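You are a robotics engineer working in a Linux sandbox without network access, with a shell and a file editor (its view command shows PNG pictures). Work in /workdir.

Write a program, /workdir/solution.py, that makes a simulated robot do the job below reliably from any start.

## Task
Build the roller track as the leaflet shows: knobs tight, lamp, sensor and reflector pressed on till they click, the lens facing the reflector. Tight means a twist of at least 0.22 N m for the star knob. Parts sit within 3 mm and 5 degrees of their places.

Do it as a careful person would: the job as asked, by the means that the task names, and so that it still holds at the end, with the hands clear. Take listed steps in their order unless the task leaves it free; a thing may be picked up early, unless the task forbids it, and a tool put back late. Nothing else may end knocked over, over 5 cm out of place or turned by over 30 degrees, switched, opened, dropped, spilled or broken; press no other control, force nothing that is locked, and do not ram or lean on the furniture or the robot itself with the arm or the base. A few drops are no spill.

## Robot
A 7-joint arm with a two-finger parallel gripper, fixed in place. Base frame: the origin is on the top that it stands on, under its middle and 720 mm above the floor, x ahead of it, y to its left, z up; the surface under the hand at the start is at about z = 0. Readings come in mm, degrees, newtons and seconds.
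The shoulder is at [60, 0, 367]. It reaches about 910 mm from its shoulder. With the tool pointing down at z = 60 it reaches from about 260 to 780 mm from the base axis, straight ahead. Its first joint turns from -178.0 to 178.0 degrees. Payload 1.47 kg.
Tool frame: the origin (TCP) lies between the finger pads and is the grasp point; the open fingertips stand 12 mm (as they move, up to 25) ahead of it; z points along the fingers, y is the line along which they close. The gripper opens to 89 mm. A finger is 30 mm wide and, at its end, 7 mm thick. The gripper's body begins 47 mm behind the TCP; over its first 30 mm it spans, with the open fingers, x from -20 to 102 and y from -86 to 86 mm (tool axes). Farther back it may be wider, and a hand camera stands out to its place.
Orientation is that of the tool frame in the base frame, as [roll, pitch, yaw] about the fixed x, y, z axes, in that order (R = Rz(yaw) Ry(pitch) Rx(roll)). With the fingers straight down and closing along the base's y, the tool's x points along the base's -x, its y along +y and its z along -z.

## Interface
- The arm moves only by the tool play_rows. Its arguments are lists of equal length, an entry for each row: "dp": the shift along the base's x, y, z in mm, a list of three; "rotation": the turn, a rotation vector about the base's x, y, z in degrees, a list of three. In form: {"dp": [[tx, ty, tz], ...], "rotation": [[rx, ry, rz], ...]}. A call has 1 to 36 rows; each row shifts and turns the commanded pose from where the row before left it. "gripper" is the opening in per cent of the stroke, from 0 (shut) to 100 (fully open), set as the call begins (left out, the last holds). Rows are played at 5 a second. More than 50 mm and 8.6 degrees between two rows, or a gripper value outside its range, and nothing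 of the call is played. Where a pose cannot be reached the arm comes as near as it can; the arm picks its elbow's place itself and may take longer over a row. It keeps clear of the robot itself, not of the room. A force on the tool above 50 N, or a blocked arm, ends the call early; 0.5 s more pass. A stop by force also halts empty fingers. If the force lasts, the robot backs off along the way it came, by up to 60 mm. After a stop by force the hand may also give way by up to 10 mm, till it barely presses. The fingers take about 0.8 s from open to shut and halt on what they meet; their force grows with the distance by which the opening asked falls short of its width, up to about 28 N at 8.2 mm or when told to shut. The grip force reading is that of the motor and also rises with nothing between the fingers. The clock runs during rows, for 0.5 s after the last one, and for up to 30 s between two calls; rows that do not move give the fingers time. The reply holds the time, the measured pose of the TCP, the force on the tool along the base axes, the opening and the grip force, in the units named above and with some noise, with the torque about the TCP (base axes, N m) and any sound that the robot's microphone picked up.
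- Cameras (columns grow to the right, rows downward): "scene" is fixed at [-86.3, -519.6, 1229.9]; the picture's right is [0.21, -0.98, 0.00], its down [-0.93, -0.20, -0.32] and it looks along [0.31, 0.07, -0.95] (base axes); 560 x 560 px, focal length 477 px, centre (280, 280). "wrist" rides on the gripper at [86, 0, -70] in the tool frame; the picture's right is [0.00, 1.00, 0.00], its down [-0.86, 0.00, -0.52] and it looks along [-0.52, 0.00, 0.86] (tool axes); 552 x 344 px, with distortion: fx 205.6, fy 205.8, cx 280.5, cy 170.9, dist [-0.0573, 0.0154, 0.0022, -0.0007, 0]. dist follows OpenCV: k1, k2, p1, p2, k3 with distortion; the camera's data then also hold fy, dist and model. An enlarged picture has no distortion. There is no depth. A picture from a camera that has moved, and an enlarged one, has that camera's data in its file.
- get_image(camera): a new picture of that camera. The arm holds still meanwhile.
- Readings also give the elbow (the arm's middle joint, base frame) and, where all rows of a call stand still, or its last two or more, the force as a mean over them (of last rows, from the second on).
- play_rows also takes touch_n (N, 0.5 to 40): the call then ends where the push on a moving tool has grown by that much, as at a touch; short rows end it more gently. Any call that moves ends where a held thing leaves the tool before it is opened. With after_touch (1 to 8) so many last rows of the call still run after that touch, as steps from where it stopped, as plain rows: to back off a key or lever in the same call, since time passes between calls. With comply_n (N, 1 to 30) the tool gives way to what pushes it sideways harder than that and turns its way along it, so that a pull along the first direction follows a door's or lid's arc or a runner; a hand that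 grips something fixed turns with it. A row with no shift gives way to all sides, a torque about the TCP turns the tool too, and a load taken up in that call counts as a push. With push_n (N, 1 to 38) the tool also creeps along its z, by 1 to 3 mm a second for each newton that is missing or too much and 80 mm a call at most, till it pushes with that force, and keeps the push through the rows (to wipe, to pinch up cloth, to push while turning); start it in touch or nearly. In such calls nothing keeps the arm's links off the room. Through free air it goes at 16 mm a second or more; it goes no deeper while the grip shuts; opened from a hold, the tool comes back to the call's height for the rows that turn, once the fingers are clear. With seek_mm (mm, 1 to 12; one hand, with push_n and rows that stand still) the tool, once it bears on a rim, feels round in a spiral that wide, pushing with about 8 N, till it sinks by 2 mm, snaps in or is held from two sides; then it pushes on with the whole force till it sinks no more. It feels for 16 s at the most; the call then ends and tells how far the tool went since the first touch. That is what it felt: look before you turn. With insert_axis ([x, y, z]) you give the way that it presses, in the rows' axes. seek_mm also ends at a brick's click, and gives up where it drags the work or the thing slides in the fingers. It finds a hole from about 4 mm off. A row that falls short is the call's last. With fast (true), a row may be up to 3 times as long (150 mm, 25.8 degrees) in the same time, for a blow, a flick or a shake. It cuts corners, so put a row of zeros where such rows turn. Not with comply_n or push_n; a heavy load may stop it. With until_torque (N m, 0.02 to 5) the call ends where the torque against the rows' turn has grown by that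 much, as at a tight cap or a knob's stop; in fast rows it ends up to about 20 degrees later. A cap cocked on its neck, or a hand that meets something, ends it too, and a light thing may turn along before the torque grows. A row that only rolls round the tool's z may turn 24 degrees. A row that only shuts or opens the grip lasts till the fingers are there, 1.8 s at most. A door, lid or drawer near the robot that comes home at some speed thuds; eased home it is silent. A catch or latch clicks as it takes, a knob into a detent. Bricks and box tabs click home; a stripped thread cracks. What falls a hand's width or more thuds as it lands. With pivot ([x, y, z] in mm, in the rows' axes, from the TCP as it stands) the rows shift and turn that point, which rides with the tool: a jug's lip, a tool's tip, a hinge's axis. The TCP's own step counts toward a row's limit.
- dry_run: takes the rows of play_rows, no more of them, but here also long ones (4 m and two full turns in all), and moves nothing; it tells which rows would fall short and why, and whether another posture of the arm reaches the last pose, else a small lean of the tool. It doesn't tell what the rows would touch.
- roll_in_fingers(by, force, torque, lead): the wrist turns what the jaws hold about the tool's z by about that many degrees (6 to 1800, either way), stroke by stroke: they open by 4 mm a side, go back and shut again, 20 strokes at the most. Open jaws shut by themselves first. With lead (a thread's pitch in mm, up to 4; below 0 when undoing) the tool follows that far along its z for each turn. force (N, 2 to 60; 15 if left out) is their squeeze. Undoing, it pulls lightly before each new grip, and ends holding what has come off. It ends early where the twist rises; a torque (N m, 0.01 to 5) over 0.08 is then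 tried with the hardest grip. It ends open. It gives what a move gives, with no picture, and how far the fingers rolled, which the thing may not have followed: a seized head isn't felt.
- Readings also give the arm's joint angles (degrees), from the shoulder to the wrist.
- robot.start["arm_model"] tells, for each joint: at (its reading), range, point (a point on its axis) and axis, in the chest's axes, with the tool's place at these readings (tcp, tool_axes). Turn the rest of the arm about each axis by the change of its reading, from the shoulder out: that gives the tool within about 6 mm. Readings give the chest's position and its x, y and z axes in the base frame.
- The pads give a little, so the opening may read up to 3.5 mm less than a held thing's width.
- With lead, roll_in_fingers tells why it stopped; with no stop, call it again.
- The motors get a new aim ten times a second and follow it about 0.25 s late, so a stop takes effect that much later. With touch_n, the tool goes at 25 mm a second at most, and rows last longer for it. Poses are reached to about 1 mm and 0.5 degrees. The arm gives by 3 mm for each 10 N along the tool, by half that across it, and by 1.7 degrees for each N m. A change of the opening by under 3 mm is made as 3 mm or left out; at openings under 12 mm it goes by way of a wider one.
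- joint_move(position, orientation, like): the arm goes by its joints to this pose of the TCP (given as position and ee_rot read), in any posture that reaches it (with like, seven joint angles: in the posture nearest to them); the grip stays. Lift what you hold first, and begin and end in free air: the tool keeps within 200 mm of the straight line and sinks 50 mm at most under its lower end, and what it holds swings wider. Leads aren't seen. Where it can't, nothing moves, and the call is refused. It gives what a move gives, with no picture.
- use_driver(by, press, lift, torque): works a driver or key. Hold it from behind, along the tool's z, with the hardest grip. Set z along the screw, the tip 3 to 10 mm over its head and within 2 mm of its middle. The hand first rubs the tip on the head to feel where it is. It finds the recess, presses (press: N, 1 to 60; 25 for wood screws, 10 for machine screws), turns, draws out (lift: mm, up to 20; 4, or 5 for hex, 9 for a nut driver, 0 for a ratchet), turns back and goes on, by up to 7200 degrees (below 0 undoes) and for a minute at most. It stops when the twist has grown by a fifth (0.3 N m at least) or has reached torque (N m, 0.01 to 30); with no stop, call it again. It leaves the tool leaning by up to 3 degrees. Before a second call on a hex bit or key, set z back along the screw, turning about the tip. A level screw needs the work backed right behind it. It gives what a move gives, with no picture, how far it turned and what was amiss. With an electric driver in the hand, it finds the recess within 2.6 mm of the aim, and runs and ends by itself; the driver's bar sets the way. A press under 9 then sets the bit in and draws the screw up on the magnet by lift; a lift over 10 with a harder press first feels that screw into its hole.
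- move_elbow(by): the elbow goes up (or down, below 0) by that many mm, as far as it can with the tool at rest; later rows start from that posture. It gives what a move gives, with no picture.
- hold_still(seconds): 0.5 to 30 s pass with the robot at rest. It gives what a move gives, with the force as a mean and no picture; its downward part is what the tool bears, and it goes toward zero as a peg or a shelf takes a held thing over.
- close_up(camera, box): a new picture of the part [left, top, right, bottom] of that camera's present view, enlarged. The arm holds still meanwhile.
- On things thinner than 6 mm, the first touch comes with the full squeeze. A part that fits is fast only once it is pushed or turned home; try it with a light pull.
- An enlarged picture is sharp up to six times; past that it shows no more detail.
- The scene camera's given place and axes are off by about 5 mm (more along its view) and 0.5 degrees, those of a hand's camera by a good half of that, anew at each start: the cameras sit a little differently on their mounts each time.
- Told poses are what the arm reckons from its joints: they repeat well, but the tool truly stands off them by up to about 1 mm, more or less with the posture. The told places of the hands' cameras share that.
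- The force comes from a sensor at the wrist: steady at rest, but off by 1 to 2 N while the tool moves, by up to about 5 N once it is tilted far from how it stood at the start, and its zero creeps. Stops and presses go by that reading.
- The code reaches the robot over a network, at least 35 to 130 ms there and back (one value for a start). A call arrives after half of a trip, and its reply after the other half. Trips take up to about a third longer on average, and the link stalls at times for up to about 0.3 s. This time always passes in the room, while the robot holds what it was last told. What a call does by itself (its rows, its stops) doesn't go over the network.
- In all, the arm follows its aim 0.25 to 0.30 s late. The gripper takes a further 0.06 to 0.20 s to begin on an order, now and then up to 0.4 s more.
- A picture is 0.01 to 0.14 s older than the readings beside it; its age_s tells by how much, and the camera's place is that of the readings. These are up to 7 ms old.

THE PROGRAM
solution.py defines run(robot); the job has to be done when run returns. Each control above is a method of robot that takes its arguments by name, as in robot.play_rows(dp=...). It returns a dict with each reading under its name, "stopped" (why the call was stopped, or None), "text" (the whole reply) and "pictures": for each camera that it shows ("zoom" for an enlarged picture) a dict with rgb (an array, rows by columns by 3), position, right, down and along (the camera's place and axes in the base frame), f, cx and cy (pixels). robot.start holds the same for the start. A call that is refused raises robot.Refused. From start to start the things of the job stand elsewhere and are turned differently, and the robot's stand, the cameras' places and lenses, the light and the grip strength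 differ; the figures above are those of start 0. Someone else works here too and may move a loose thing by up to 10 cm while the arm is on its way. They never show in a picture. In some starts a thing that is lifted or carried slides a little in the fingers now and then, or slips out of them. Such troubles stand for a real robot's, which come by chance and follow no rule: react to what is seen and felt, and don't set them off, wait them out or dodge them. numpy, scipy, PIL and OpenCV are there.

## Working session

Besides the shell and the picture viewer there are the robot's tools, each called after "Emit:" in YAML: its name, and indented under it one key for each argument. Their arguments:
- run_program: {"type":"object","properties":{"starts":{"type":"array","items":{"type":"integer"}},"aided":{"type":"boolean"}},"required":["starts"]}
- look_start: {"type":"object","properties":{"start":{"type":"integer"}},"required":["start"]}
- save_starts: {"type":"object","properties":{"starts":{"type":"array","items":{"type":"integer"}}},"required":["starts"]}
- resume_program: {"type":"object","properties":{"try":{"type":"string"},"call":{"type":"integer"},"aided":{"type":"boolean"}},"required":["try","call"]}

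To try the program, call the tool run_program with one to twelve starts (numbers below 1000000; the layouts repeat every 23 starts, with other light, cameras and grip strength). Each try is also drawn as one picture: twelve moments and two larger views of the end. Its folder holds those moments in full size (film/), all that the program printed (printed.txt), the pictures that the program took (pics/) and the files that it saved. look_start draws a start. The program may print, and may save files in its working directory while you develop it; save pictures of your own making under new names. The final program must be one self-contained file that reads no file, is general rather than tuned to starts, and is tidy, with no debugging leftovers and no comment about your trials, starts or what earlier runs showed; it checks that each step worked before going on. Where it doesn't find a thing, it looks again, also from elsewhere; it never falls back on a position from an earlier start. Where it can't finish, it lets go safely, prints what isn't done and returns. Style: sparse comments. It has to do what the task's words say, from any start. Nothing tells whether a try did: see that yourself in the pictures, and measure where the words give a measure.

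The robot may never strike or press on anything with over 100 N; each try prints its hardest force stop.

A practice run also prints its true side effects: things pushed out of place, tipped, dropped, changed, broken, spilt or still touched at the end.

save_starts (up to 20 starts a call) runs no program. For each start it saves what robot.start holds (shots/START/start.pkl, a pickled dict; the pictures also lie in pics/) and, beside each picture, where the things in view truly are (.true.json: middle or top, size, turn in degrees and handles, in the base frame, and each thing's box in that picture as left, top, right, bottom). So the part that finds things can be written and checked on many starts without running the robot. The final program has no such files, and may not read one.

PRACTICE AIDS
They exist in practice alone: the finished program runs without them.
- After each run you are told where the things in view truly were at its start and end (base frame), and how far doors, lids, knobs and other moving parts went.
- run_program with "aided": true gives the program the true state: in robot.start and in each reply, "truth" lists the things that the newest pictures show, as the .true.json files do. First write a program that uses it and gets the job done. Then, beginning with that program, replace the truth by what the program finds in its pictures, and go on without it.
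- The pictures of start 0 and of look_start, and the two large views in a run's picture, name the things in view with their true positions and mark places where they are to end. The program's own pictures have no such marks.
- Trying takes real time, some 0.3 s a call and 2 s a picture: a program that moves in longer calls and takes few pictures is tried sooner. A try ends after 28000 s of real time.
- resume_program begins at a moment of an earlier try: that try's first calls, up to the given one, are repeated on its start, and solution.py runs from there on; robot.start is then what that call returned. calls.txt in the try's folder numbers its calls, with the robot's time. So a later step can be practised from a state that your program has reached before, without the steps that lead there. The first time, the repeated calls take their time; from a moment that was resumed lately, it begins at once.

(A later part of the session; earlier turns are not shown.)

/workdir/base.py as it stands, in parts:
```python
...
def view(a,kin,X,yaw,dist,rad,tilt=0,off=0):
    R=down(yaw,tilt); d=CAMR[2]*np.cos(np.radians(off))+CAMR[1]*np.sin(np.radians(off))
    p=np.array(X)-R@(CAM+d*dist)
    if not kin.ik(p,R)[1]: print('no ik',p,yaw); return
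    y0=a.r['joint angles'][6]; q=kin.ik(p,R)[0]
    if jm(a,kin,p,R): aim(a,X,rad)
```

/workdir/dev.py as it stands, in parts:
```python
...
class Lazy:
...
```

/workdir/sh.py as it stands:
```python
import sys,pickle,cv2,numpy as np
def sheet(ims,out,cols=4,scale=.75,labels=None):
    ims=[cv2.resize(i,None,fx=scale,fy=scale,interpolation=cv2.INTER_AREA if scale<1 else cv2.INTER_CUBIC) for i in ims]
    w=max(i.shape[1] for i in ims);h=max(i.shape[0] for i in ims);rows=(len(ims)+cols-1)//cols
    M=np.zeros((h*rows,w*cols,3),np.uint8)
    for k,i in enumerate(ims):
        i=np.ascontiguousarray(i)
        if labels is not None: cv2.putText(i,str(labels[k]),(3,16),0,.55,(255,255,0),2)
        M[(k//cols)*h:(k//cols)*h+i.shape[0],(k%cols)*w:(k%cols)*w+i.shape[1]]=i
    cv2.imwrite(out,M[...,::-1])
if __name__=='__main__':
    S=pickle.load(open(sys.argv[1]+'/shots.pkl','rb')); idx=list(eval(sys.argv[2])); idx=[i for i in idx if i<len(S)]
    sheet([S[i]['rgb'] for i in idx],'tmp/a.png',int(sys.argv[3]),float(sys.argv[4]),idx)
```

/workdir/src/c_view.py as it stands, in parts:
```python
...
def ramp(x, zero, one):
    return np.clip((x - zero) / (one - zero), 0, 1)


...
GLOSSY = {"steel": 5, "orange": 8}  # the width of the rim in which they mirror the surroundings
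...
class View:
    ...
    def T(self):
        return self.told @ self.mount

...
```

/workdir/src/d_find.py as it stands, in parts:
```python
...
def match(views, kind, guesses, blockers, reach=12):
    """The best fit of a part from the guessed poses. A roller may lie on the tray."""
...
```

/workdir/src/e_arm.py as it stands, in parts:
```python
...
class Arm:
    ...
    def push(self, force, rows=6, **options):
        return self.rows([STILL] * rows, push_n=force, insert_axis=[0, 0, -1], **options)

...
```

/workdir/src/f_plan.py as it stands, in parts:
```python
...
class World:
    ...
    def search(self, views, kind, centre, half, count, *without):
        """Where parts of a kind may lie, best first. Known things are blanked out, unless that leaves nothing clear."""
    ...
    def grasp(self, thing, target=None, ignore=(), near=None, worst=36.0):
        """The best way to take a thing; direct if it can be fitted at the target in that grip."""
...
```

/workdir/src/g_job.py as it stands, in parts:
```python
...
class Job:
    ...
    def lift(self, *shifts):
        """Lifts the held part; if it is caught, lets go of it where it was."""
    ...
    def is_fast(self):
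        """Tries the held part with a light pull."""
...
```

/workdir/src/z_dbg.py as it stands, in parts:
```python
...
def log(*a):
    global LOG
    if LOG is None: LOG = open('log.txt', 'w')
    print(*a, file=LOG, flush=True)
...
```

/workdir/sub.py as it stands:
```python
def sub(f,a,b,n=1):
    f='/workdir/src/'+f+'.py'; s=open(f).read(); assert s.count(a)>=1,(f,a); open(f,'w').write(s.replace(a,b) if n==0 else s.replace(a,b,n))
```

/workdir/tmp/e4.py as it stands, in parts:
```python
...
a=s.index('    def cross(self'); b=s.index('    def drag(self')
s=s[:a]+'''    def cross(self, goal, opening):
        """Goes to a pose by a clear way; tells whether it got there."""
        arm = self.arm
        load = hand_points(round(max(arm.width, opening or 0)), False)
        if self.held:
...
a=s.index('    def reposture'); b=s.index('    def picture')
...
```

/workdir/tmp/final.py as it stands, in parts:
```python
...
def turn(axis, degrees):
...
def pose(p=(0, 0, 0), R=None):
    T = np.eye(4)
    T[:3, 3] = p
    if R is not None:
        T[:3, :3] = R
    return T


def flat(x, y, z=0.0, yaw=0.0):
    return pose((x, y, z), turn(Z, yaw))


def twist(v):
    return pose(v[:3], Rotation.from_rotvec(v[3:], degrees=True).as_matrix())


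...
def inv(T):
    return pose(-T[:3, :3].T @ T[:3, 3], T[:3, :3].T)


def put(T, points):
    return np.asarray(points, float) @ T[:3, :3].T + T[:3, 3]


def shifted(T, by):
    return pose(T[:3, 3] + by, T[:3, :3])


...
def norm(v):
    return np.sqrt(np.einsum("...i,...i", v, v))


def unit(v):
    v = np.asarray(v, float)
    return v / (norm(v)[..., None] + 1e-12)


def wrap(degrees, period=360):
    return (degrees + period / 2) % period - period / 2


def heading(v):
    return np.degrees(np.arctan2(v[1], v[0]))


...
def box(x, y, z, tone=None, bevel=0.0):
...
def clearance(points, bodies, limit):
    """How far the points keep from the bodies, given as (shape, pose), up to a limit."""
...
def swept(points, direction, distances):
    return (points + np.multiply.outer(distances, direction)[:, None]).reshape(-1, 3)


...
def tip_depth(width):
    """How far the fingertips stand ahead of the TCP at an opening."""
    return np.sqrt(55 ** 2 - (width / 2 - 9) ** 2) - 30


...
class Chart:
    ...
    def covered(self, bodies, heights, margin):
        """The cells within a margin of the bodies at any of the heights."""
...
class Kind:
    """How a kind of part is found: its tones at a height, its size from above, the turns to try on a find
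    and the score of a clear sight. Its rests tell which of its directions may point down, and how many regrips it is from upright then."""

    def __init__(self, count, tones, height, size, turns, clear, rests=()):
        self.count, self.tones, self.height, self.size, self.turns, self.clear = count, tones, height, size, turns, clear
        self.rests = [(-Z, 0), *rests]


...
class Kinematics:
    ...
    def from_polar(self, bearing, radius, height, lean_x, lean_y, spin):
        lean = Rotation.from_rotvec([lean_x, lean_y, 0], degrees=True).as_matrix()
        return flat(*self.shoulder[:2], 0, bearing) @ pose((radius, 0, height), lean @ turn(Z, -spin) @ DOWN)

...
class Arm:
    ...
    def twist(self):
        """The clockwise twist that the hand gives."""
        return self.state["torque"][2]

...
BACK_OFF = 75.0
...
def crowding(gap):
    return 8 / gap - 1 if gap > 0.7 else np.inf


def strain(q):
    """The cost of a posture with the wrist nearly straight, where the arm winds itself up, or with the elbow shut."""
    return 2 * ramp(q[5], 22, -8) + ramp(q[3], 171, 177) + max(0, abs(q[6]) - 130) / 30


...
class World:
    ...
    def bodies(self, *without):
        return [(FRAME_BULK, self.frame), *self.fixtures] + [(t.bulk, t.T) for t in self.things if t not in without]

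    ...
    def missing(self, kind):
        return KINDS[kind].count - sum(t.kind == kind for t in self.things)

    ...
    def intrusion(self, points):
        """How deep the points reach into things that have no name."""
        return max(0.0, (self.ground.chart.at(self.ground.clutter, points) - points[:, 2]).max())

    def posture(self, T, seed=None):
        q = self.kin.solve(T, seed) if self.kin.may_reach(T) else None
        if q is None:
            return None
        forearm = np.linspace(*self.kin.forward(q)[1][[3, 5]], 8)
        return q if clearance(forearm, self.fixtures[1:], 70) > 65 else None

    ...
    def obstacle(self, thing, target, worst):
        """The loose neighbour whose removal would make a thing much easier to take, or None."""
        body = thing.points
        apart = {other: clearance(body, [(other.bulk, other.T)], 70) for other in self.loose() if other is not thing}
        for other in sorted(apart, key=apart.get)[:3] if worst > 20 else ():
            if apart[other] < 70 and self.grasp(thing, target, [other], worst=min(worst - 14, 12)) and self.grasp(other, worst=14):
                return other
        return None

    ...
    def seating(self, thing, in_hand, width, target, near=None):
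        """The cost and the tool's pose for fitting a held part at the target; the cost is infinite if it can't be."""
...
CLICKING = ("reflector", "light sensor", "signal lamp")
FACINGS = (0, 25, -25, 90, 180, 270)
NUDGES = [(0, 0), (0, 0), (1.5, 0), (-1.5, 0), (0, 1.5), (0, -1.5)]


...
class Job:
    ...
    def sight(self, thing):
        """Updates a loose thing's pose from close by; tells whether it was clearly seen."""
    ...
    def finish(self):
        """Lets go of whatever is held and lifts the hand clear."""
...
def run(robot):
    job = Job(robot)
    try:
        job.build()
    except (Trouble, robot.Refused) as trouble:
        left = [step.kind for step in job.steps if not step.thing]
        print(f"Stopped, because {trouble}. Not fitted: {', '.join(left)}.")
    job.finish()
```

View /workdir/tmp/b.png

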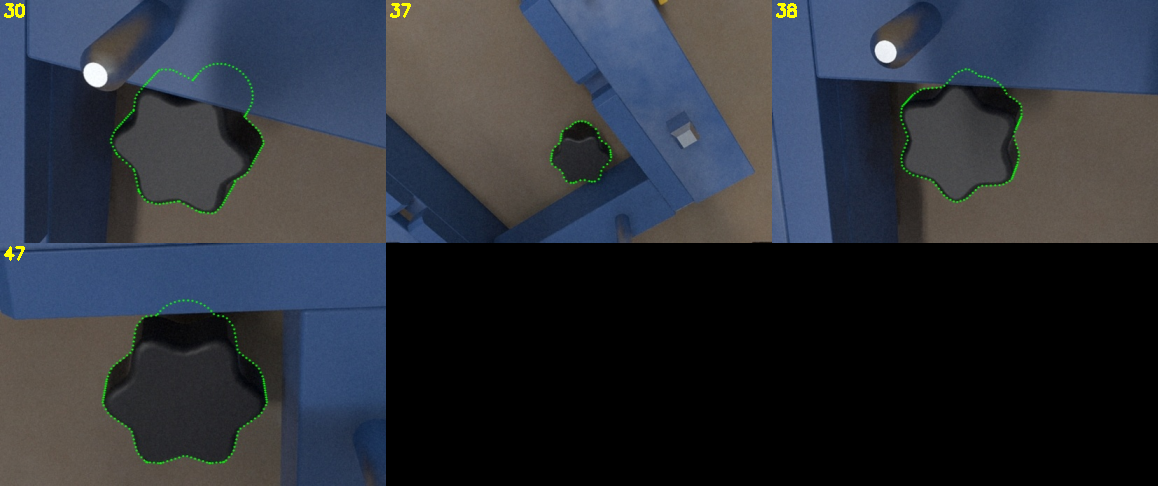

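View /workdir/tmp/a.png

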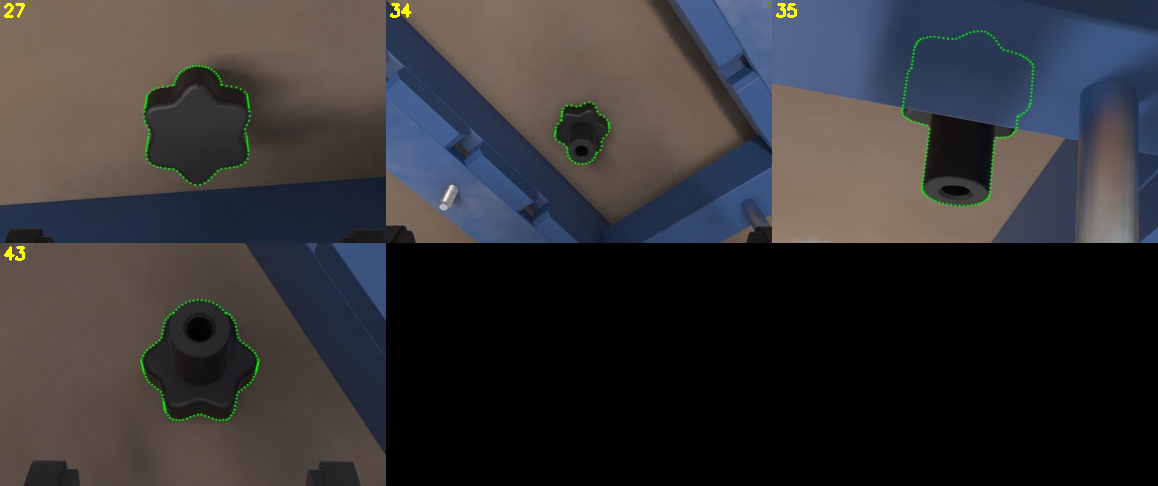

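```bash
cd /workdir; python3 - <<'E'
import glob,re,numpy as np
rows=[]
for f in sorted(glob.glob('runs/02[5-9]*/log.txt')):
    L=open(f).read().split('\n'); prev=None; seq=[]
    for l in L:
        m=re.search(r' p\[([^\]]*)\]',l)
        if not m: continue
        p=np.array(m.group(1).split(),float); g=re.search(r"'push_n': (12|19|25|31|37) ",l)
        if g:
            if not seq: start=prev
            seq.append((int(g.group(1)),round(float(np.hypot(*(p-start)[:2])),1),round(float((p-start)[2]),1),'snap' in l))
        elif seq: rows.append((f[5:16],seq)); seq=[]
        prev=p
ok=[s for _,s in rows if s[-1][3]]
print(len(ok),'max drift before snap',sorted(max([x[1] for x in s[:-1]]+[0]) for s in ok)[-8:], 'forces',np.unique([s[-1][0] for s in ok],return_counts=True))
for n,s in rows:
    if not s[-1][3]: print(n,s)
E
```

```text
73 max drift before snap [0.9, 1.0, 1.1, 1.1, 1.2, 1.2, 1.3, 2.4] forces (array([12, 19, 25, 31]), array([15, 54,  3,  1]))
029_start50 [(12, 1.8, -1.1, False), (19, 4.5, -3.7, False), (25, 6.8, -6.4, False), (31, 6.8, -6.4, False), (37, 6.9, -6.5, False)]
029_start50 [(12, 0.3, -0.4, False), (19, 0.5, -0.8, False), (25, 1.3, -1.6, False), (31, 1.7, -3.3, False), (37, 1.8, -4.8, False)]
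029_start52 [(12, 0.7, -0.3, False), (19, 1.2, -0.4, False), (25, 3.6, -2.2, False), (31, 3.8, -6.5, False), (37, 3.7, -6.6, False)]
029_start53 [(12, 1.4, -1.0, False), (19, 4.7, -3.6, False), (25, 7.3, -7.5, False), (31, 7.3, -7.5, False), (37, 7.3, -7.5, False)]
029_start59 [(12, 0.3, -0.3, False), (19, 0.5, -1.6, False), (25, 0.3, -1.7, False), (31, 0.3, -1.4, False), (37, 0.9, -0.5, False)]
```

```bash
cd /workdir; python3 - <<'E'
from sub import sub
sub('g_job','''        arm = self.arm
        for force in (12, 19, 25, 31, 37):
            if any("snap" in sound or "click" in sound for sound in arm.sounds):
                return
            arm.push(force, 8)
        if not arm.sounds and not self.is_fast():
            raise Trouble''','''        """Pushes ever harder till the part clicks; gives up if it skids."""
        arm, start = self.arm, self.arm.T
        for force in (12, 19, 25, 31, 37):
            if arm.has_clicked or arm.push(force, 8) or norm((arm.T - start)[:2, 3]) > 3.5:
                break
        if not arm.has_clicked and not self.is_fast():
            raise Trouble''')
sub('e_arm','''    def call(self, name''','''    @property
    def has_clicked(self):
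        return any("snap" in sound or "click" in sound for sound in self.sounds)

    def call(self, name''')
sub('f_plan','''"""The cost and the two shifts of the lift: where something is close over or beside the part, it first moves aside."""''','''"""The cost and the shifts of the lift: where something is close over or beside the part, it moves aside on the way."""''')
sub('f_plan','''        for aside in [9 * Z] + [9 * Z + turn(Z, yaw) @ X * distance for distance in (4, 10, 18, 32) for yaw in range(0, 360, 45)]:
            cost = norm(aside[:2]) / 16
            if cost < best[0] - 0.3 and clearance(swept(points, aside, (0.25, 0.5, 0.75, 1)), bodies, 2) >= needed:
''','''        asides = [9 * Z + turn(Z, yaw) @ X * distance for distance in (4, 10, 18, 32) for yaw in range(0, 360, 45)]
        can_rise = clearance(swept(points, Z, (3, 6, 9)), bodies, 2) >= needed
        for aside in [9 * Z] + asides:
            first = 9 * Z if can_rise else aside / 4
            cost = norm(aside[:2]) / 16 + 2.5 * sum(norm(aside - snag) < 8 for snag in thing.snags)
            if cost < best[0] - 0.3 and clearance(swept(points + first, aside - first, np.linspace(0, 1, 4)), bodies, 2) >= needed:
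''')
sub('f_plan','''(aside, top)), key''','''(first, aside, top)), key''')
sub('d_find','''self.failed, self.bumps, self.bad_places, self.drags = [], [], [], 0''','''self.failed, self.bumps, self.snags, self.bad_places, self.drags = [], [], [], [], 0''')
sub('g_job','''        self.lift(*grasp.lift)
        thing.failed, thing.bumps = [], []''','''        thing.snags.append(grasp.lift[1])
        self.lift(*grasp.lift)
        thing.failed, thing.bumps, thing.snags = [], [], []''')
sub('b_shapes','box((x - 5, x + 5), (y - 19, y + 19), (6, 13))','box((x - 7, x + 7), (y - 19, y + 19), (6, 13))')
E
grep -n "def is_fast" -A10 src/g_job.py; grep -n "def steps" -A14 src/e_arm.py; cat sim.py
```

```text
457:    def is_fast(self):
458-        """Tries the held part with a light pull."""
459-        arm = self.arm
460-        arm.rows([Z] * 4)
461-        stop = arm.rows([Z] * 5, touch_n=3)
462-        arm.wait()
463-        log("  pull", arm.force, stop)
464-        return arm.force[2] < -2.2
465-
466-    def press(self):
467-        """Pushes ever harder till the part clicks; gives up if it skids."""
139:    def steps(self, path, step, start=None):
140-        """Rows along the poses, starting and ending gently."""
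141-        path = [self.T if start is None else start, *path]
142-        marks = np.cumsum([0] + [row_count(a, b, step) + 1e-6 for a, b in zip(path, path[1:])])
143-        count = int(np.ceil(marks[-1]))
144-        pace = np.ones(count) if count < 3 else np.r_[0.4, np.ones(count), 0.4]
145-        poses = [path[0]]
146-        for mark in np.cumsum(pace) / pace.sum() * marks[-1]:
147-            k = min(np.searchsorted(marks, mark), len(path) - 1)
148-            poses.append(between(path[k - 1], path[k], (mark - marks[k - 1]) / (marks[k] - marks[k - 1])))
149-        return ([b[:3, 3] - a[:3, 3] for a, b in zip(poses, poses[1:])],
150-                [rotvec(b @ inv(a)) for a, b in zip(poses, poses[1:])])
151-
152-    def follow(self, path, step=40, **options):
153-        return self.rows(*self.steps(path, step), **options)
"""Offline: the job's planning with an ideal arm and perfect sight."""
import sys,time
from dev import *
import dev
from t30 import come_to_rest
STATES={0:'018_start0',1:'020_start1',2:'020_start2',3:'020_start3',4:'020_start4',5:'018_start5',6:'018_start6',7:'018_start7',8:'018_start8',9:'020_start9',10:'020_start10',11:'020_start11'}
STATES|={k:f'025_start{k}' for k in range(12,18)}|{k:f'026_start{k}' for k in range(18,23)}
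OUT=[]
def say(*a): OUT.append(' '.join(map(str,a)))
dev.log=say; dev.TRIES=1
class Refused(Exception): pass
class Rob:
    Refused=Refused
    def __init__(s,start): s.start=start
class SimArm(Arm):
    def __init__(s,start):
        s.robot=Rob(start); s.kin=Kinematics(start); s.sounds=[]; s.pose=s.kin.perch(-20,0); s.q=s.kin.solve(s.pose); s.w=89; s.next=0; s.state={'stopped':None,'torque':[0,0,0]}; s.nrows=0
    T=property(lambda s:s.pose.copy()); joints=property(lambda s:s.q); width=property(lambda s:s.w)
    def call(s,name,**a): return None
    def wait(s,*a): pass
    def rows(s,shifts,turns=None,opening=None,**o):
        shifts=np.array(shifts,float).reshape(-1,3); turns=np.zeros_like(shifts) if turns is None else turns
        if opening is not None: s.w=opening if opening>0 else s.next
        bad=0
        for d,r in zip(shifts,turns):
            s.pose=pose(s.pose[:3,3]+d,twist(np.r_[0,0,0,r])[:3,:3]@s.pose[:3,:3]); s.nrows+=1
            q=s.kin.solve(s.pose,s.q*[1,1,0,1,1,1,1])
            if q is None or abs(q[4])>60 and q[5]<20:
                q2=s.kin.solve(s.pose); q=q if q2 is None else q2
            if q is None: bad+=1
            else: s.q=q
        if bad: say('   SHORT rows',bad,'of',len(shifts),s.pose[:3,3].round(),s.q.round(), sys._getframe(1).f_code.co_name, sys._getframe(2).f_code.co_name, sys._getframe(3).f_code.co_name)
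        s.state['stopped']=None
    def follow(s,path,step=40,**o):
        back={(3,4):5,(8,4):16,(8,3):8}.get((step,o.get('touch_n')),0)
        s.rows(*s.steps(path[:-1]+[shifted(path[-1],back*Z)],step),**o)
        s.state['stopped']='touch' if back else None
        return s.state['stopped']
    def reposture(s,T): s.pose=T.copy(); s.q=s.kin.solve(T)
class Sim(Job):
    def __init__(s,d,w=None):
        s.arm=SimArm(d['start']); s.kin=s.arm.kin; s.steps=leaflet_steps(); s.world=w or world_from(d,s.kin); s.surveyed=True
        s.held=s.grasp=s.in_hand=None; s.focus=np.zeros(3); s.rng=np.random.default_rng(0); s.picks=0; s.hook=None
    def examine(s,thing):
        for T,o in s.world.viewpoints(thing.centre): s.travel(T,o)
        thing.sure=thing.examined=True; thing.T=shifted(thing.T,Z*(21-thing.centre[2])*("roller" in thing.kind and clearance(thing.points,[b for b in s.world.fixtures if b[0] is TRAY_BULK],1)<-2)); say("  examined"); return True
    def sight(s,thing): return True
    def close_view(s,thing): pass
    def confirm(s,*a): pass
    def look_round(s,*a): s.travel(s.kin.perch(-20,80),STROKE)
    def review(s): pass
    def inspect(s): s.held.T=s.arm.T@s.in_hand
    def press(s): say('  press z',s.arm.T[:3,2].round(2),'q',s.arm.q.round())
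    def tighten(s,step):
        span=s.world.stroke(s.held,s.grasp.in_hand,shifted(s.world.frame@step.place,1.5*Z))[1]; say('  span',span,'z',s.arm.T[:3,2].round(2))
        if not span: raise Trouble('no span')
    def take(s,thing,grasp):
        s.arm.next=grasp.hold.width; s.picks+=1; Job.take(s,thing,grasp); s.arm.next=0
    def park(s):
        t=s.held; Job.park(s)
        if not t.is_upright and 'roller' not in t.kind: t.T=come_to_rest(t.kind,t.T,s.rng)
    def install(s,step):
        if s.hook: s.hook(s,step)
        Job.install(s,step)
dev.checkpoint=lambda job,k: say('STEP',k,job.steps[k].kind if k<16 else 'end')
def brief(lines):
    out=[];step=None;last=None
    for l in lines:
        if l.startswith('STEP'): step=l; continue
        if l==last or l.startswith('  touch') or l.startswith('  span') and int(l.split()[1])>60: continue
        last=l
        if l.startswith('  grasp') and 'direct True' in l and float(l.split('cost ')[1].split()[0])<6.5: continue
        if l.startswith('  press') and abs(float(l.split(']')[0].split()[-1]))>.995: continue
        if step: out.append('['+step[5:]+']'); step=None
        out.append(' '.join(l.split()).replace('[ ','[')[:140])
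    return out
def state(k): return pickle.load(open(f'/workdir/runs/{STATES[k]}/state00.pkl','rb'))
def one(k,limit=34,hook=None):
    OUT.clear(); t=time.time(); job=Sim(state(k)); job.hook=hook; res='OK'
    miss={n:job.world.missing(n) for n in KINDS if job.world.missing(n)}
    take=job.take
    def counted(*a):
        if job.picks>limit: raise RuntimeError('too many picks')
        take(*a)
    job.take=counted
    try: job.build()
    except (Trouble,RuntimeError) as e: res=f'FAILED {e}'
    print(f'== layout {k} frame {job.world.frame[:2,3].round()} {res} picks {job.picks} rows {job.arm.nrows} {time.time()-t:.0f}s {miss or ""}')
    for l in brief(OUT)[:int(__import__("os").environ.get("N",14))]: print('    ',l)
    sys.stdout.flush()
if __name__=='__main__':
    for k in sys.argv[1:]: one(int(k))
```

```bash
cd /workdir; (OMP_NUM_THREADS=1 python3 sim.py 6 10 > tmp/s1.txt 2>&1 &) ; cat > t53.py <<'E'
from dev import *
import re,os,dev
dev.log=lambda *a:None
rows=[]
for d in sorted(glob.glob('runs/02[5-9]*')):
    L=open(d+'/log.txt').read().split('\n'); S=None
    for i,l in enumerate(L):
        if l.startswith('    # picture'): k=int(l.split()[-1])
        m=re.match(r'  sight signal lamp \[([^\]]*)\].*score (\S+)',l)
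        if m:
            c=np.array(m.group(1).split(),float)
            if abs(c[2]-26.3)>.3: continue
            S=S or Lazy(os.path.basename(d)); v=S[k]
            t=match([v],'signal lamp',[flat(c[0]+2,c[1]-2)],[],7)
            rows.append([*( (t.centre-c)@v.tool[:3,:2]),float(m.group(2)),t.score]); 
            if norm(t.centre-c)>0.8 or t.score<0.7: print(d,k,np.round(rows[-1],2))
rows=np.array(rows); print(len(rows),rows.mean(0),rows.std(0),rows.min(0))
E
OMP_NUM_THREADS=1 python3 t53.py; sleep 60; cat tmp/s1.txt
```

```text
36 [-0.01  0.    0.87  0.88] [0.03 0.03 0.06 0.06] [-0.08 -0.04  0.77  0.77]
```

```bash
cd /workdir; cat tmp/s1.txt; cat final.py; cat build.py; python3 final.py; awk 'length>130{print FILENAME":"FNR": "length": "$0}' solution.py
```

```text
import glob,re,sys
out=[]
for f in sorted(glob.glob('/workdir/src/*.py')):
    if 'z_dbg' in f: continue
    lines=[l for l in open(f).read().rstrip('\n').split('\n') if not re.match(r'\s*(log|show|trace|record|checkpoint)\(',l) and '#dbg' not in l]
    out.append('\n'.join(lines))
s='\n\n\n'.join(out)+'\n'
s=s.replace('except (Trouble, self.arm.robot.Refused) as trouble:\n                troubles','except (Trouble, self.arm.robot.Refused):\n                troubles')
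open(sys.argv[1] if len(sys.argv)>1 else '/workdir/solution.py','w').write(s)
compile(s,'s','exec'); print(s.count('\n'),'lines; long:',sum(len(l)>130 for l in s.split('\n')))
import sys,glob
files=[f for f in sorted(glob.glob('/workdir/src/*.py'))]+sys.argv[1:]
open('/workdir/solution.py','w').write('\n\n'.join(open(f).read() for f in files))
2194 lines; long: 19
solution.py:553: 138:                     step = np.maximum(step, 0.7 * ramp(brighter, 0.2, 0.5) * ramp(profile[rows, :-4, 0] - self.view.table[0], -0.2, -0.5))
solution.py:718: 139:     and the score of a clear sight. Its rests tell which of its directions may point down, and how many regrips it is from upright then."""
solution.py:727: 149:     "guide rail": Kind(2, "yellow", 6, (284, 40), (0, 180), 0.8, [(unit((0, -6, -5)), 0.5), (-Y, 1), (unit((0, -7, 6)), 1.5), (unit((0, 3, 7)), 2)]),
solution.py:733: 148:     "reflector": Kind(1, "white red", 22, (20, 20), range(0, 360, 45), 0.5, [(X, 1), (-X, 1), (unit((0, 4, 1)), 1), (unit((0, -4, 1)), 1), (Z, 2)]),
solution.py:854: 131:     space = np.array([share ** 2 * ramp(seen, 0, 1.6) * (allowed & ~chart.covered(blockers, [z], 2)) for z, share, seen in layers])
solution.py:1273: 135:         return [(s, t.T) for t in self.things if t not in without for s in t.shape.solids if s.tone.replace("white", "steel") in tones]
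solution.py:1321: 137:             for tilt, yaw, bite in itertools.product(sorted(range(-hold.max_tilt, hold.max_tilt + 1, 6), key=abs), (0, 180), hold.bites):
solution.py:1323: 131:                     in_hand = inv(square @ flat(0, 0, 0, yaw) @ pose(R=turn(Y, tilt)) @ pose((0, 0, bite - tip_depth(hold.width))))
solution.py:1324: 135:                     best = min(best, abs(tilt) / 10 + (hold.bites[0] - bite) / 4 + self.seating(thing, in_hand, hold.width, target)[0])
solution.py:1338: 132:                 across = [(axes @ turn(Z, a) @ Y, 0.06 * abs(wrap(a, 60)) * (thing.kind == "star knob")) for a in range(0, 360, 15)]
solution.py:1364: 137:         bodies = [b for b in self.bodies(thing, *ignore) + thing.felt if norm(put(b[1], b[0].centre) - thing.centre) < b[0].radius + 380]
solution.py:1431: 131:             if cost < best[0] - 0.3 and clearance(swept(points + first, aside - first, np.linspace(0, 1, 4)), bodies, 2) >= needed:
solution.py:1488: 131:             if apart[other] < 70 and self.grasp(thing, target, [other], worst=min(worst - 14, 12)) and self.grasp(other, worst=14):
solution.py:1549: 134:             if q is None or self.posture(shifted(T, BACK_OFF * Z), q) is None or self.posture(T @ pose((0, 0, -BACK_OFF)), q) is None:
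solution.py:1553: 131:             cost += 3 * crowding(clearance(points, bodies, 20) / 2.5) + abs(q[6]) / 150 + 3 * strain(q) + self.intrusion(hand) / 10
solution.py:1713: 136:                 if world.missing(kind) and thing.score > 0.15 and all(norm(thing.centre - t.centre) > 20 for t in world.things + tried):
solution.py:1734: 139:             stops = (self.kin.from_polar(heading(offset), np.clip(norm(offset), 340, limit), 320, 0, 0, spin) for limit in (580, 500, 420))
solution.py:1771: 134:         yaws = {"star knob": (0, 30), "reflector": FACINGS, "light sensor": FACINGS}.get(thing.kind, [0]) if thing.is_upright else [0]
solution.py:2055: 133:         """Turns a seated knob on in small steps, till it is well tight or the pads begin to ride over its lobes; gives the twist."""
```

```bash
cd /workdir; python3 - <<'E'
from sub import sub
sub('c_view','''                    step = np.maximum(step, 0.7 * ramp(brighter, 0.2, 0.5) * ramp(profile[rows, :-4, 0] - self.view.table[0], -0.2, -0.5))''','''                    dark = ramp(profile[rows, :-4, 0] - self.view.table[0], -0.2, -0.5)
                    step = np.maximum(step, 0.7 * ramp(brighter, 0.2, 0.5) * dark)''')
sub('d_find','''its size from above, the turns to try on a find
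    and the score of a clear sight. Its rests tell which of its directions may point down, and how many regrips it is from upright then."""''','''its size from above,
    the turns to try on a find and the score of a clear sight. Its rests tell which of its directions
    may point down, and how many regrips it is from upright then."""''')
sub('d_find','''0.8, [(unit((0, -6, -5)), 0.5),''','''0.8,
                       [(unit((0, -6, -5)), 0.5),''')
sub('d_find','''0.5, [(X, 1), (-X, 1), (unit((0, 4, 1)), 1)''','''0.5,
                      [(X, 1), (-X, 1), (unit((0, 4, 1)), 1)''')
sub('d_find','''~chart.covered(blockers, [z], 2)) for z, share''','''~chart.covered(blockers, [z], 2))
                      for z, share''')
sub('f_plan','''for t in self.things if t not in without for s in t.shape''','''for t in self.things if t not in without
                for s in t.shape''')
sub('f_plan','''            for tilt, yaw, bite in itertools.product(sorted(range(-hold.max_tilt, hold.max_tilt + 1, 6), key=abs), (0, 180), hold.bites):
                if abs(tilt) / 10 < best - 0.3:
                    in_hand = inv(square @ flat(0, 0, 0, yaw) @ pose(R=turn(Y, tilt)) @ pose((0, 0, bite - tip_depth(hold.width))))
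                    best = min(best, abs(tilt) / 10 + (hold.bites[0] - bite) / 4 + self.seating(thing, in_hand, hold.width, target)[0])''','''            tilts = sorted(range(-hold.max_tilt, hold.max_tilt + 1, 6), key=abs)
            for tilt, yaw, bite in itertools.product(tilts, (0, 180), hold.bites):
                if abs(tilt) / 10 < best - 0.3:
                    tool = square @ flat(0, 0, 0, yaw) @ pose(R=turn(Y, tilt)) @ pose((0, 0, bite - tip_depth(hold.width)))
                    cost = self.seating(thing, inv(tool), hold.width, target)[0]
                    best = min(best, cost + abs(tilt) / 10 + (hold.bites[0] - bite) / 4)''')
sub('f_plan','''                across = [(axes @ turn(Z, a) @ Y, 0.06 * abs(wrap(a, 60)) * (thing.kind == "star knob")) for a in range(0, 360, 15)]''','''                off_lobes = 0.06 * (thing.kind == "star knob")
                across = [(axes @ turn(Z, a) @ Y, off_lobes * abs(wrap(a, 60))) for a in range(0, 360, 15)]''')
sub('f_plan','''[b for b in self.bodies(thing, *ignore) + thing.felt if norm(put(b[1], b[0].centre) - thing.centre) < b[0].radius + 380]''','''[(bulk, T) for bulk, T in self.bodies(thing, *ignore) + thing.felt
                  if norm(put(T, bulk.centre) - thing.centre) < bulk.radius + 380]''')
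sub('f_plan','''clearance(swept(points + first, aside - first, np.linspace(0, 1, 4)), bodies, 2) >= needed''','''clearance(swept(points + first, aside - first, shares), bodies, 2) >= needed''')
sub('f_plan','''        can_rise = clearance(swept(points, Z, (3, 6, 9)), bodies, 2) >= needed
''','''        can_rise, shares = clearance(swept(points, Z, (3, 6, 9)), bodies, 2) >= needed, np.linspace(0, 1, 4)
''')
sub('f_plan','''        for other in sorted(apart, key=apart.get)[:3] if worst > 20 else ():
            if apart[other] < 70 and self.grasp(''','''        near = [other for other in sorted(apart, key=apart.get) if apart[other] < 70]
        for other in near[:3] if worst > 20 else ():
            if self.grasp(''')
sub('f_plan','''            if q is None or self.posture(shifted(T, BACK_OFF * Z), q) is None or self.posture(T @ pose((0, 0, -BACK_OFF)), q) is None:''','''            if q is None or any(self.posture(shifted(T, BACK_OFF * away), q) is None for away in (Z, -T[:3, 2])):''')
sub('f_plan','''            cost += 3 * crowding(clearance(points, bodies, 20) / 2.5) + abs(q[6]) / 150 + 3 * strain(q) + self.intrusion(hand) / 10''','''            cost += 3 * crowding(clearance(points, bodies, 20) / 2.5) + self.intrusion(hand) / 10
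            cost += abs(q[6]) / 150 + 3 * strain(q)''')
sub('g_job','''                if world.missing(kind) and thing.score > 0.15 and all(norm(thing.centre - t.centre) > 20 for t in world.things + tried):''','''                is_new = all(norm(thing.centre - t.centre) > 20 for t in world.things + tried)
                if is_new and world.missing(kind) and thing.score > 0.15:''')
sub('g_job','''            stops = (self.kin.from_polar(heading(offset), np.clip(norm(offset), 340, limit), 320, 0, 0, spin) for limit in (580, 500, 420))''','''            radii = np.clip(norm(offset), 340, (580, 500, 420))
            stops = (self.kin.from_polar(heading(offset), radius, 320, 0, 0, spin) for radius in radii)''')
sub('g_job','''        yaws = {"star knob": (0, 30), "reflector": FACINGS, "light sensor": FACINGS}.get(thing.kind, [0]) if thing.is_upright else [0]''','''        yaws = TURNS.get(thing.kind, [0]) if thing.is_upright else [0]''')
sub('g_job','''FACINGS = (0, 25, -25, 90, 180, 270)
''','''FACINGS = (0, 25, -25, 90, 180, 270)
TURNS = {"star knob": (0, 30), "reflector": FACINGS, "light sensor": FACINGS}
''')
sub('g_job','''"""Turns a seated knob on in small steps, till it is well tight or the pads begin to ride over its lobes; gives the twist."""''','''"""Turns a seated knob in small steps, till it is well tight or the pads ride up its lobes; gives the twist."""''')
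sub('g_job','''    job.finish()''','''    with contextlib.suppress(robot.Refused):
        job.finish()''')
E
sed -n '/^TONES/,/^def lookup/p' src/c_view.py | tail -7; python3 final.py; cat tmp/s1.txt
cat > lint.py <<'E'
import ast,sys,re,builtins
s=open(sys.argv[1]).read(); t=ast.parse(s)
names=[n.id for n in ast.walk(t) if isinstance(n,ast.Name) and isinstance(n.ctx,ast.Load)]
attrs=[n.attr for n in ast.walk(t) if isinstance(n,ast.Attribute) and isinstance(n.ctx,ast.Load)]
defined=set(dir(builtins))
for n in ast.walk(t):
    if isinstance(n,(ast.FunctionDef,ast.ClassDef)):
        defined.add(n.name)
        if n.name not in names+attrs and not n.name.startswith('__'): print('unused def',n.name)
    if isinstance(n,ast.arg): defined.add(n.arg)
    if isinstance(n,ast.Name) and isinstance(n.ctx,ast.Store): defined.add(n.id)
    if isinstance(n,ast.alias):
        defined.add((n.asname or n.name).split('.')[0])
        if (n.asname or n.name) not in names: print('unused import',n.name)
    if isinstance(n,ast.ExceptHandler) and n.name: defined.add(n.name)
    if isinstance(n,ast.Attribute) and isinstance(n.ctx,ast.Store) and n.attr not in attrs: print('unused attr',n.attr,n.lineno)
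print('undefined',set(names)-defined)
for n in t.body:
    if isinstance(n,ast.Assign):
        for m in ast.walk(n):
            if isinstance(m,ast.Name) and isinstance(m.ctx,ast.Store) and m.id not in names: print('unused global',m.id)
for f in ast.walk(t):
    if isinstance(f,ast.FunctionDef):
        st={n.id for n in ast.walk(f) if isinstance(n,ast.Name) and isinstance(n.ctx,ast.Store)}|{a.arg for a in f.args.args}
        ld={n.id for n in ast.walk(f) if isinstance(n,ast.Name) and isinstance(n.ctx,ast.Load)}
        if st-ld-{'_','self'}: print('unused local',f.name,st-ld-{'_','self'})
E
python3 lint.py solution.py
```

```text
}


GLOSSY = {"steel": 5, "orange": 8}  # the width of the rim in which they mirror the surroundings


def lookup(image, pixels):
2210 lines; long: 0
unused def run
undefined set()
unused local is_fast {'stop'}
```

```bash
cd /workdir; python3 - <<'E'
from sub import sub
sub('g_job','''        stop = arm.rows([Z] * 5, touch_n=3)''','''        arm.rows([Z] * 5, touch_n=3)''')
sub('g_job','''log("  pull", arm.force, stop)''','''log("  pull", arm.force)''')
sub('c_view','''}


GLOSSY''','''}
GLOSSY''')
E
ps aux | grep sim.py | head -3; sleep 100; cat tmp/s1.txt
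```

```text
agent    11396  0.0  0.0   4320  2656 ?        S    21:50   0:00 grep sim.py
== layout 6 frame [477. -76.] OK picks 17 rows 1358 134s 
     [0 steel roller]
     grasp reflector cost 1.2 hold [0. 0.1 41. ] open 18 direct False z [0. 0. -1.] rest 0
     grasp reflector cost 0.4 hold [0. 0.1 41. ] open 18 direct False z [0. 0. -1.] rest 0
     park reflector at [417. -395. 0.] up [0. 0. 1.] z [0. -0. -1.]
     [4 steel roller]
     grasp steel roller cost 6.9 hold [0. 0. 0.] open 44 direct True z [-0.28 -0.28 -0.92] rest 0
     grasp steel roller cost 6.7 hold [0. 0. 0.] open 44 direct True z [-0.28 -0.28 -0.92] rest 0
     [7 guide rail]
     drag guide rail cost 13.5 by [-68. -18. 0.]
     examined
     [15 signal lamp]
     press z [0.3 0.08 -0.95] q [18. 13. 0. 163. 4. -14. -1.]
```

```bash
cd /workdir; python3 build.py; sleep 45; cat tmp/s1.txt | tail -12
```

```text
     [0 steel roller]
     grasp reflector cost 1.2 hold [0. 0.1 41. ] open 18 direct False z [0. 0. -1.] rest 0
     grasp reflector cost 0.4 hold [0. 0.1 41. ] open 18 direct False z [0. 0. -1.] rest 0
     park reflector at [417. -395. 0.] up [0. 0. 1.] z [0. -0. -1.]
     [4 steel roller]
     grasp steel roller cost 6.9 hold [0. 0. 0.] open 44 direct True z [-0.28 -0.28 -0.92] rest 0
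     grasp steel roller cost 6.7 hold [0. 0. 0.] open 44 direct True z [-0.28 -0.28 -0.92] rest 0
     [7 guide rail]
     drag guide rail cost 13.5 by [-68. -18. 0.]
     examined
     [15 signal lamp]
     press z [0.3 0.08 -0.95] q [18. 13. 0. 163. 4. -14. -1.]
```

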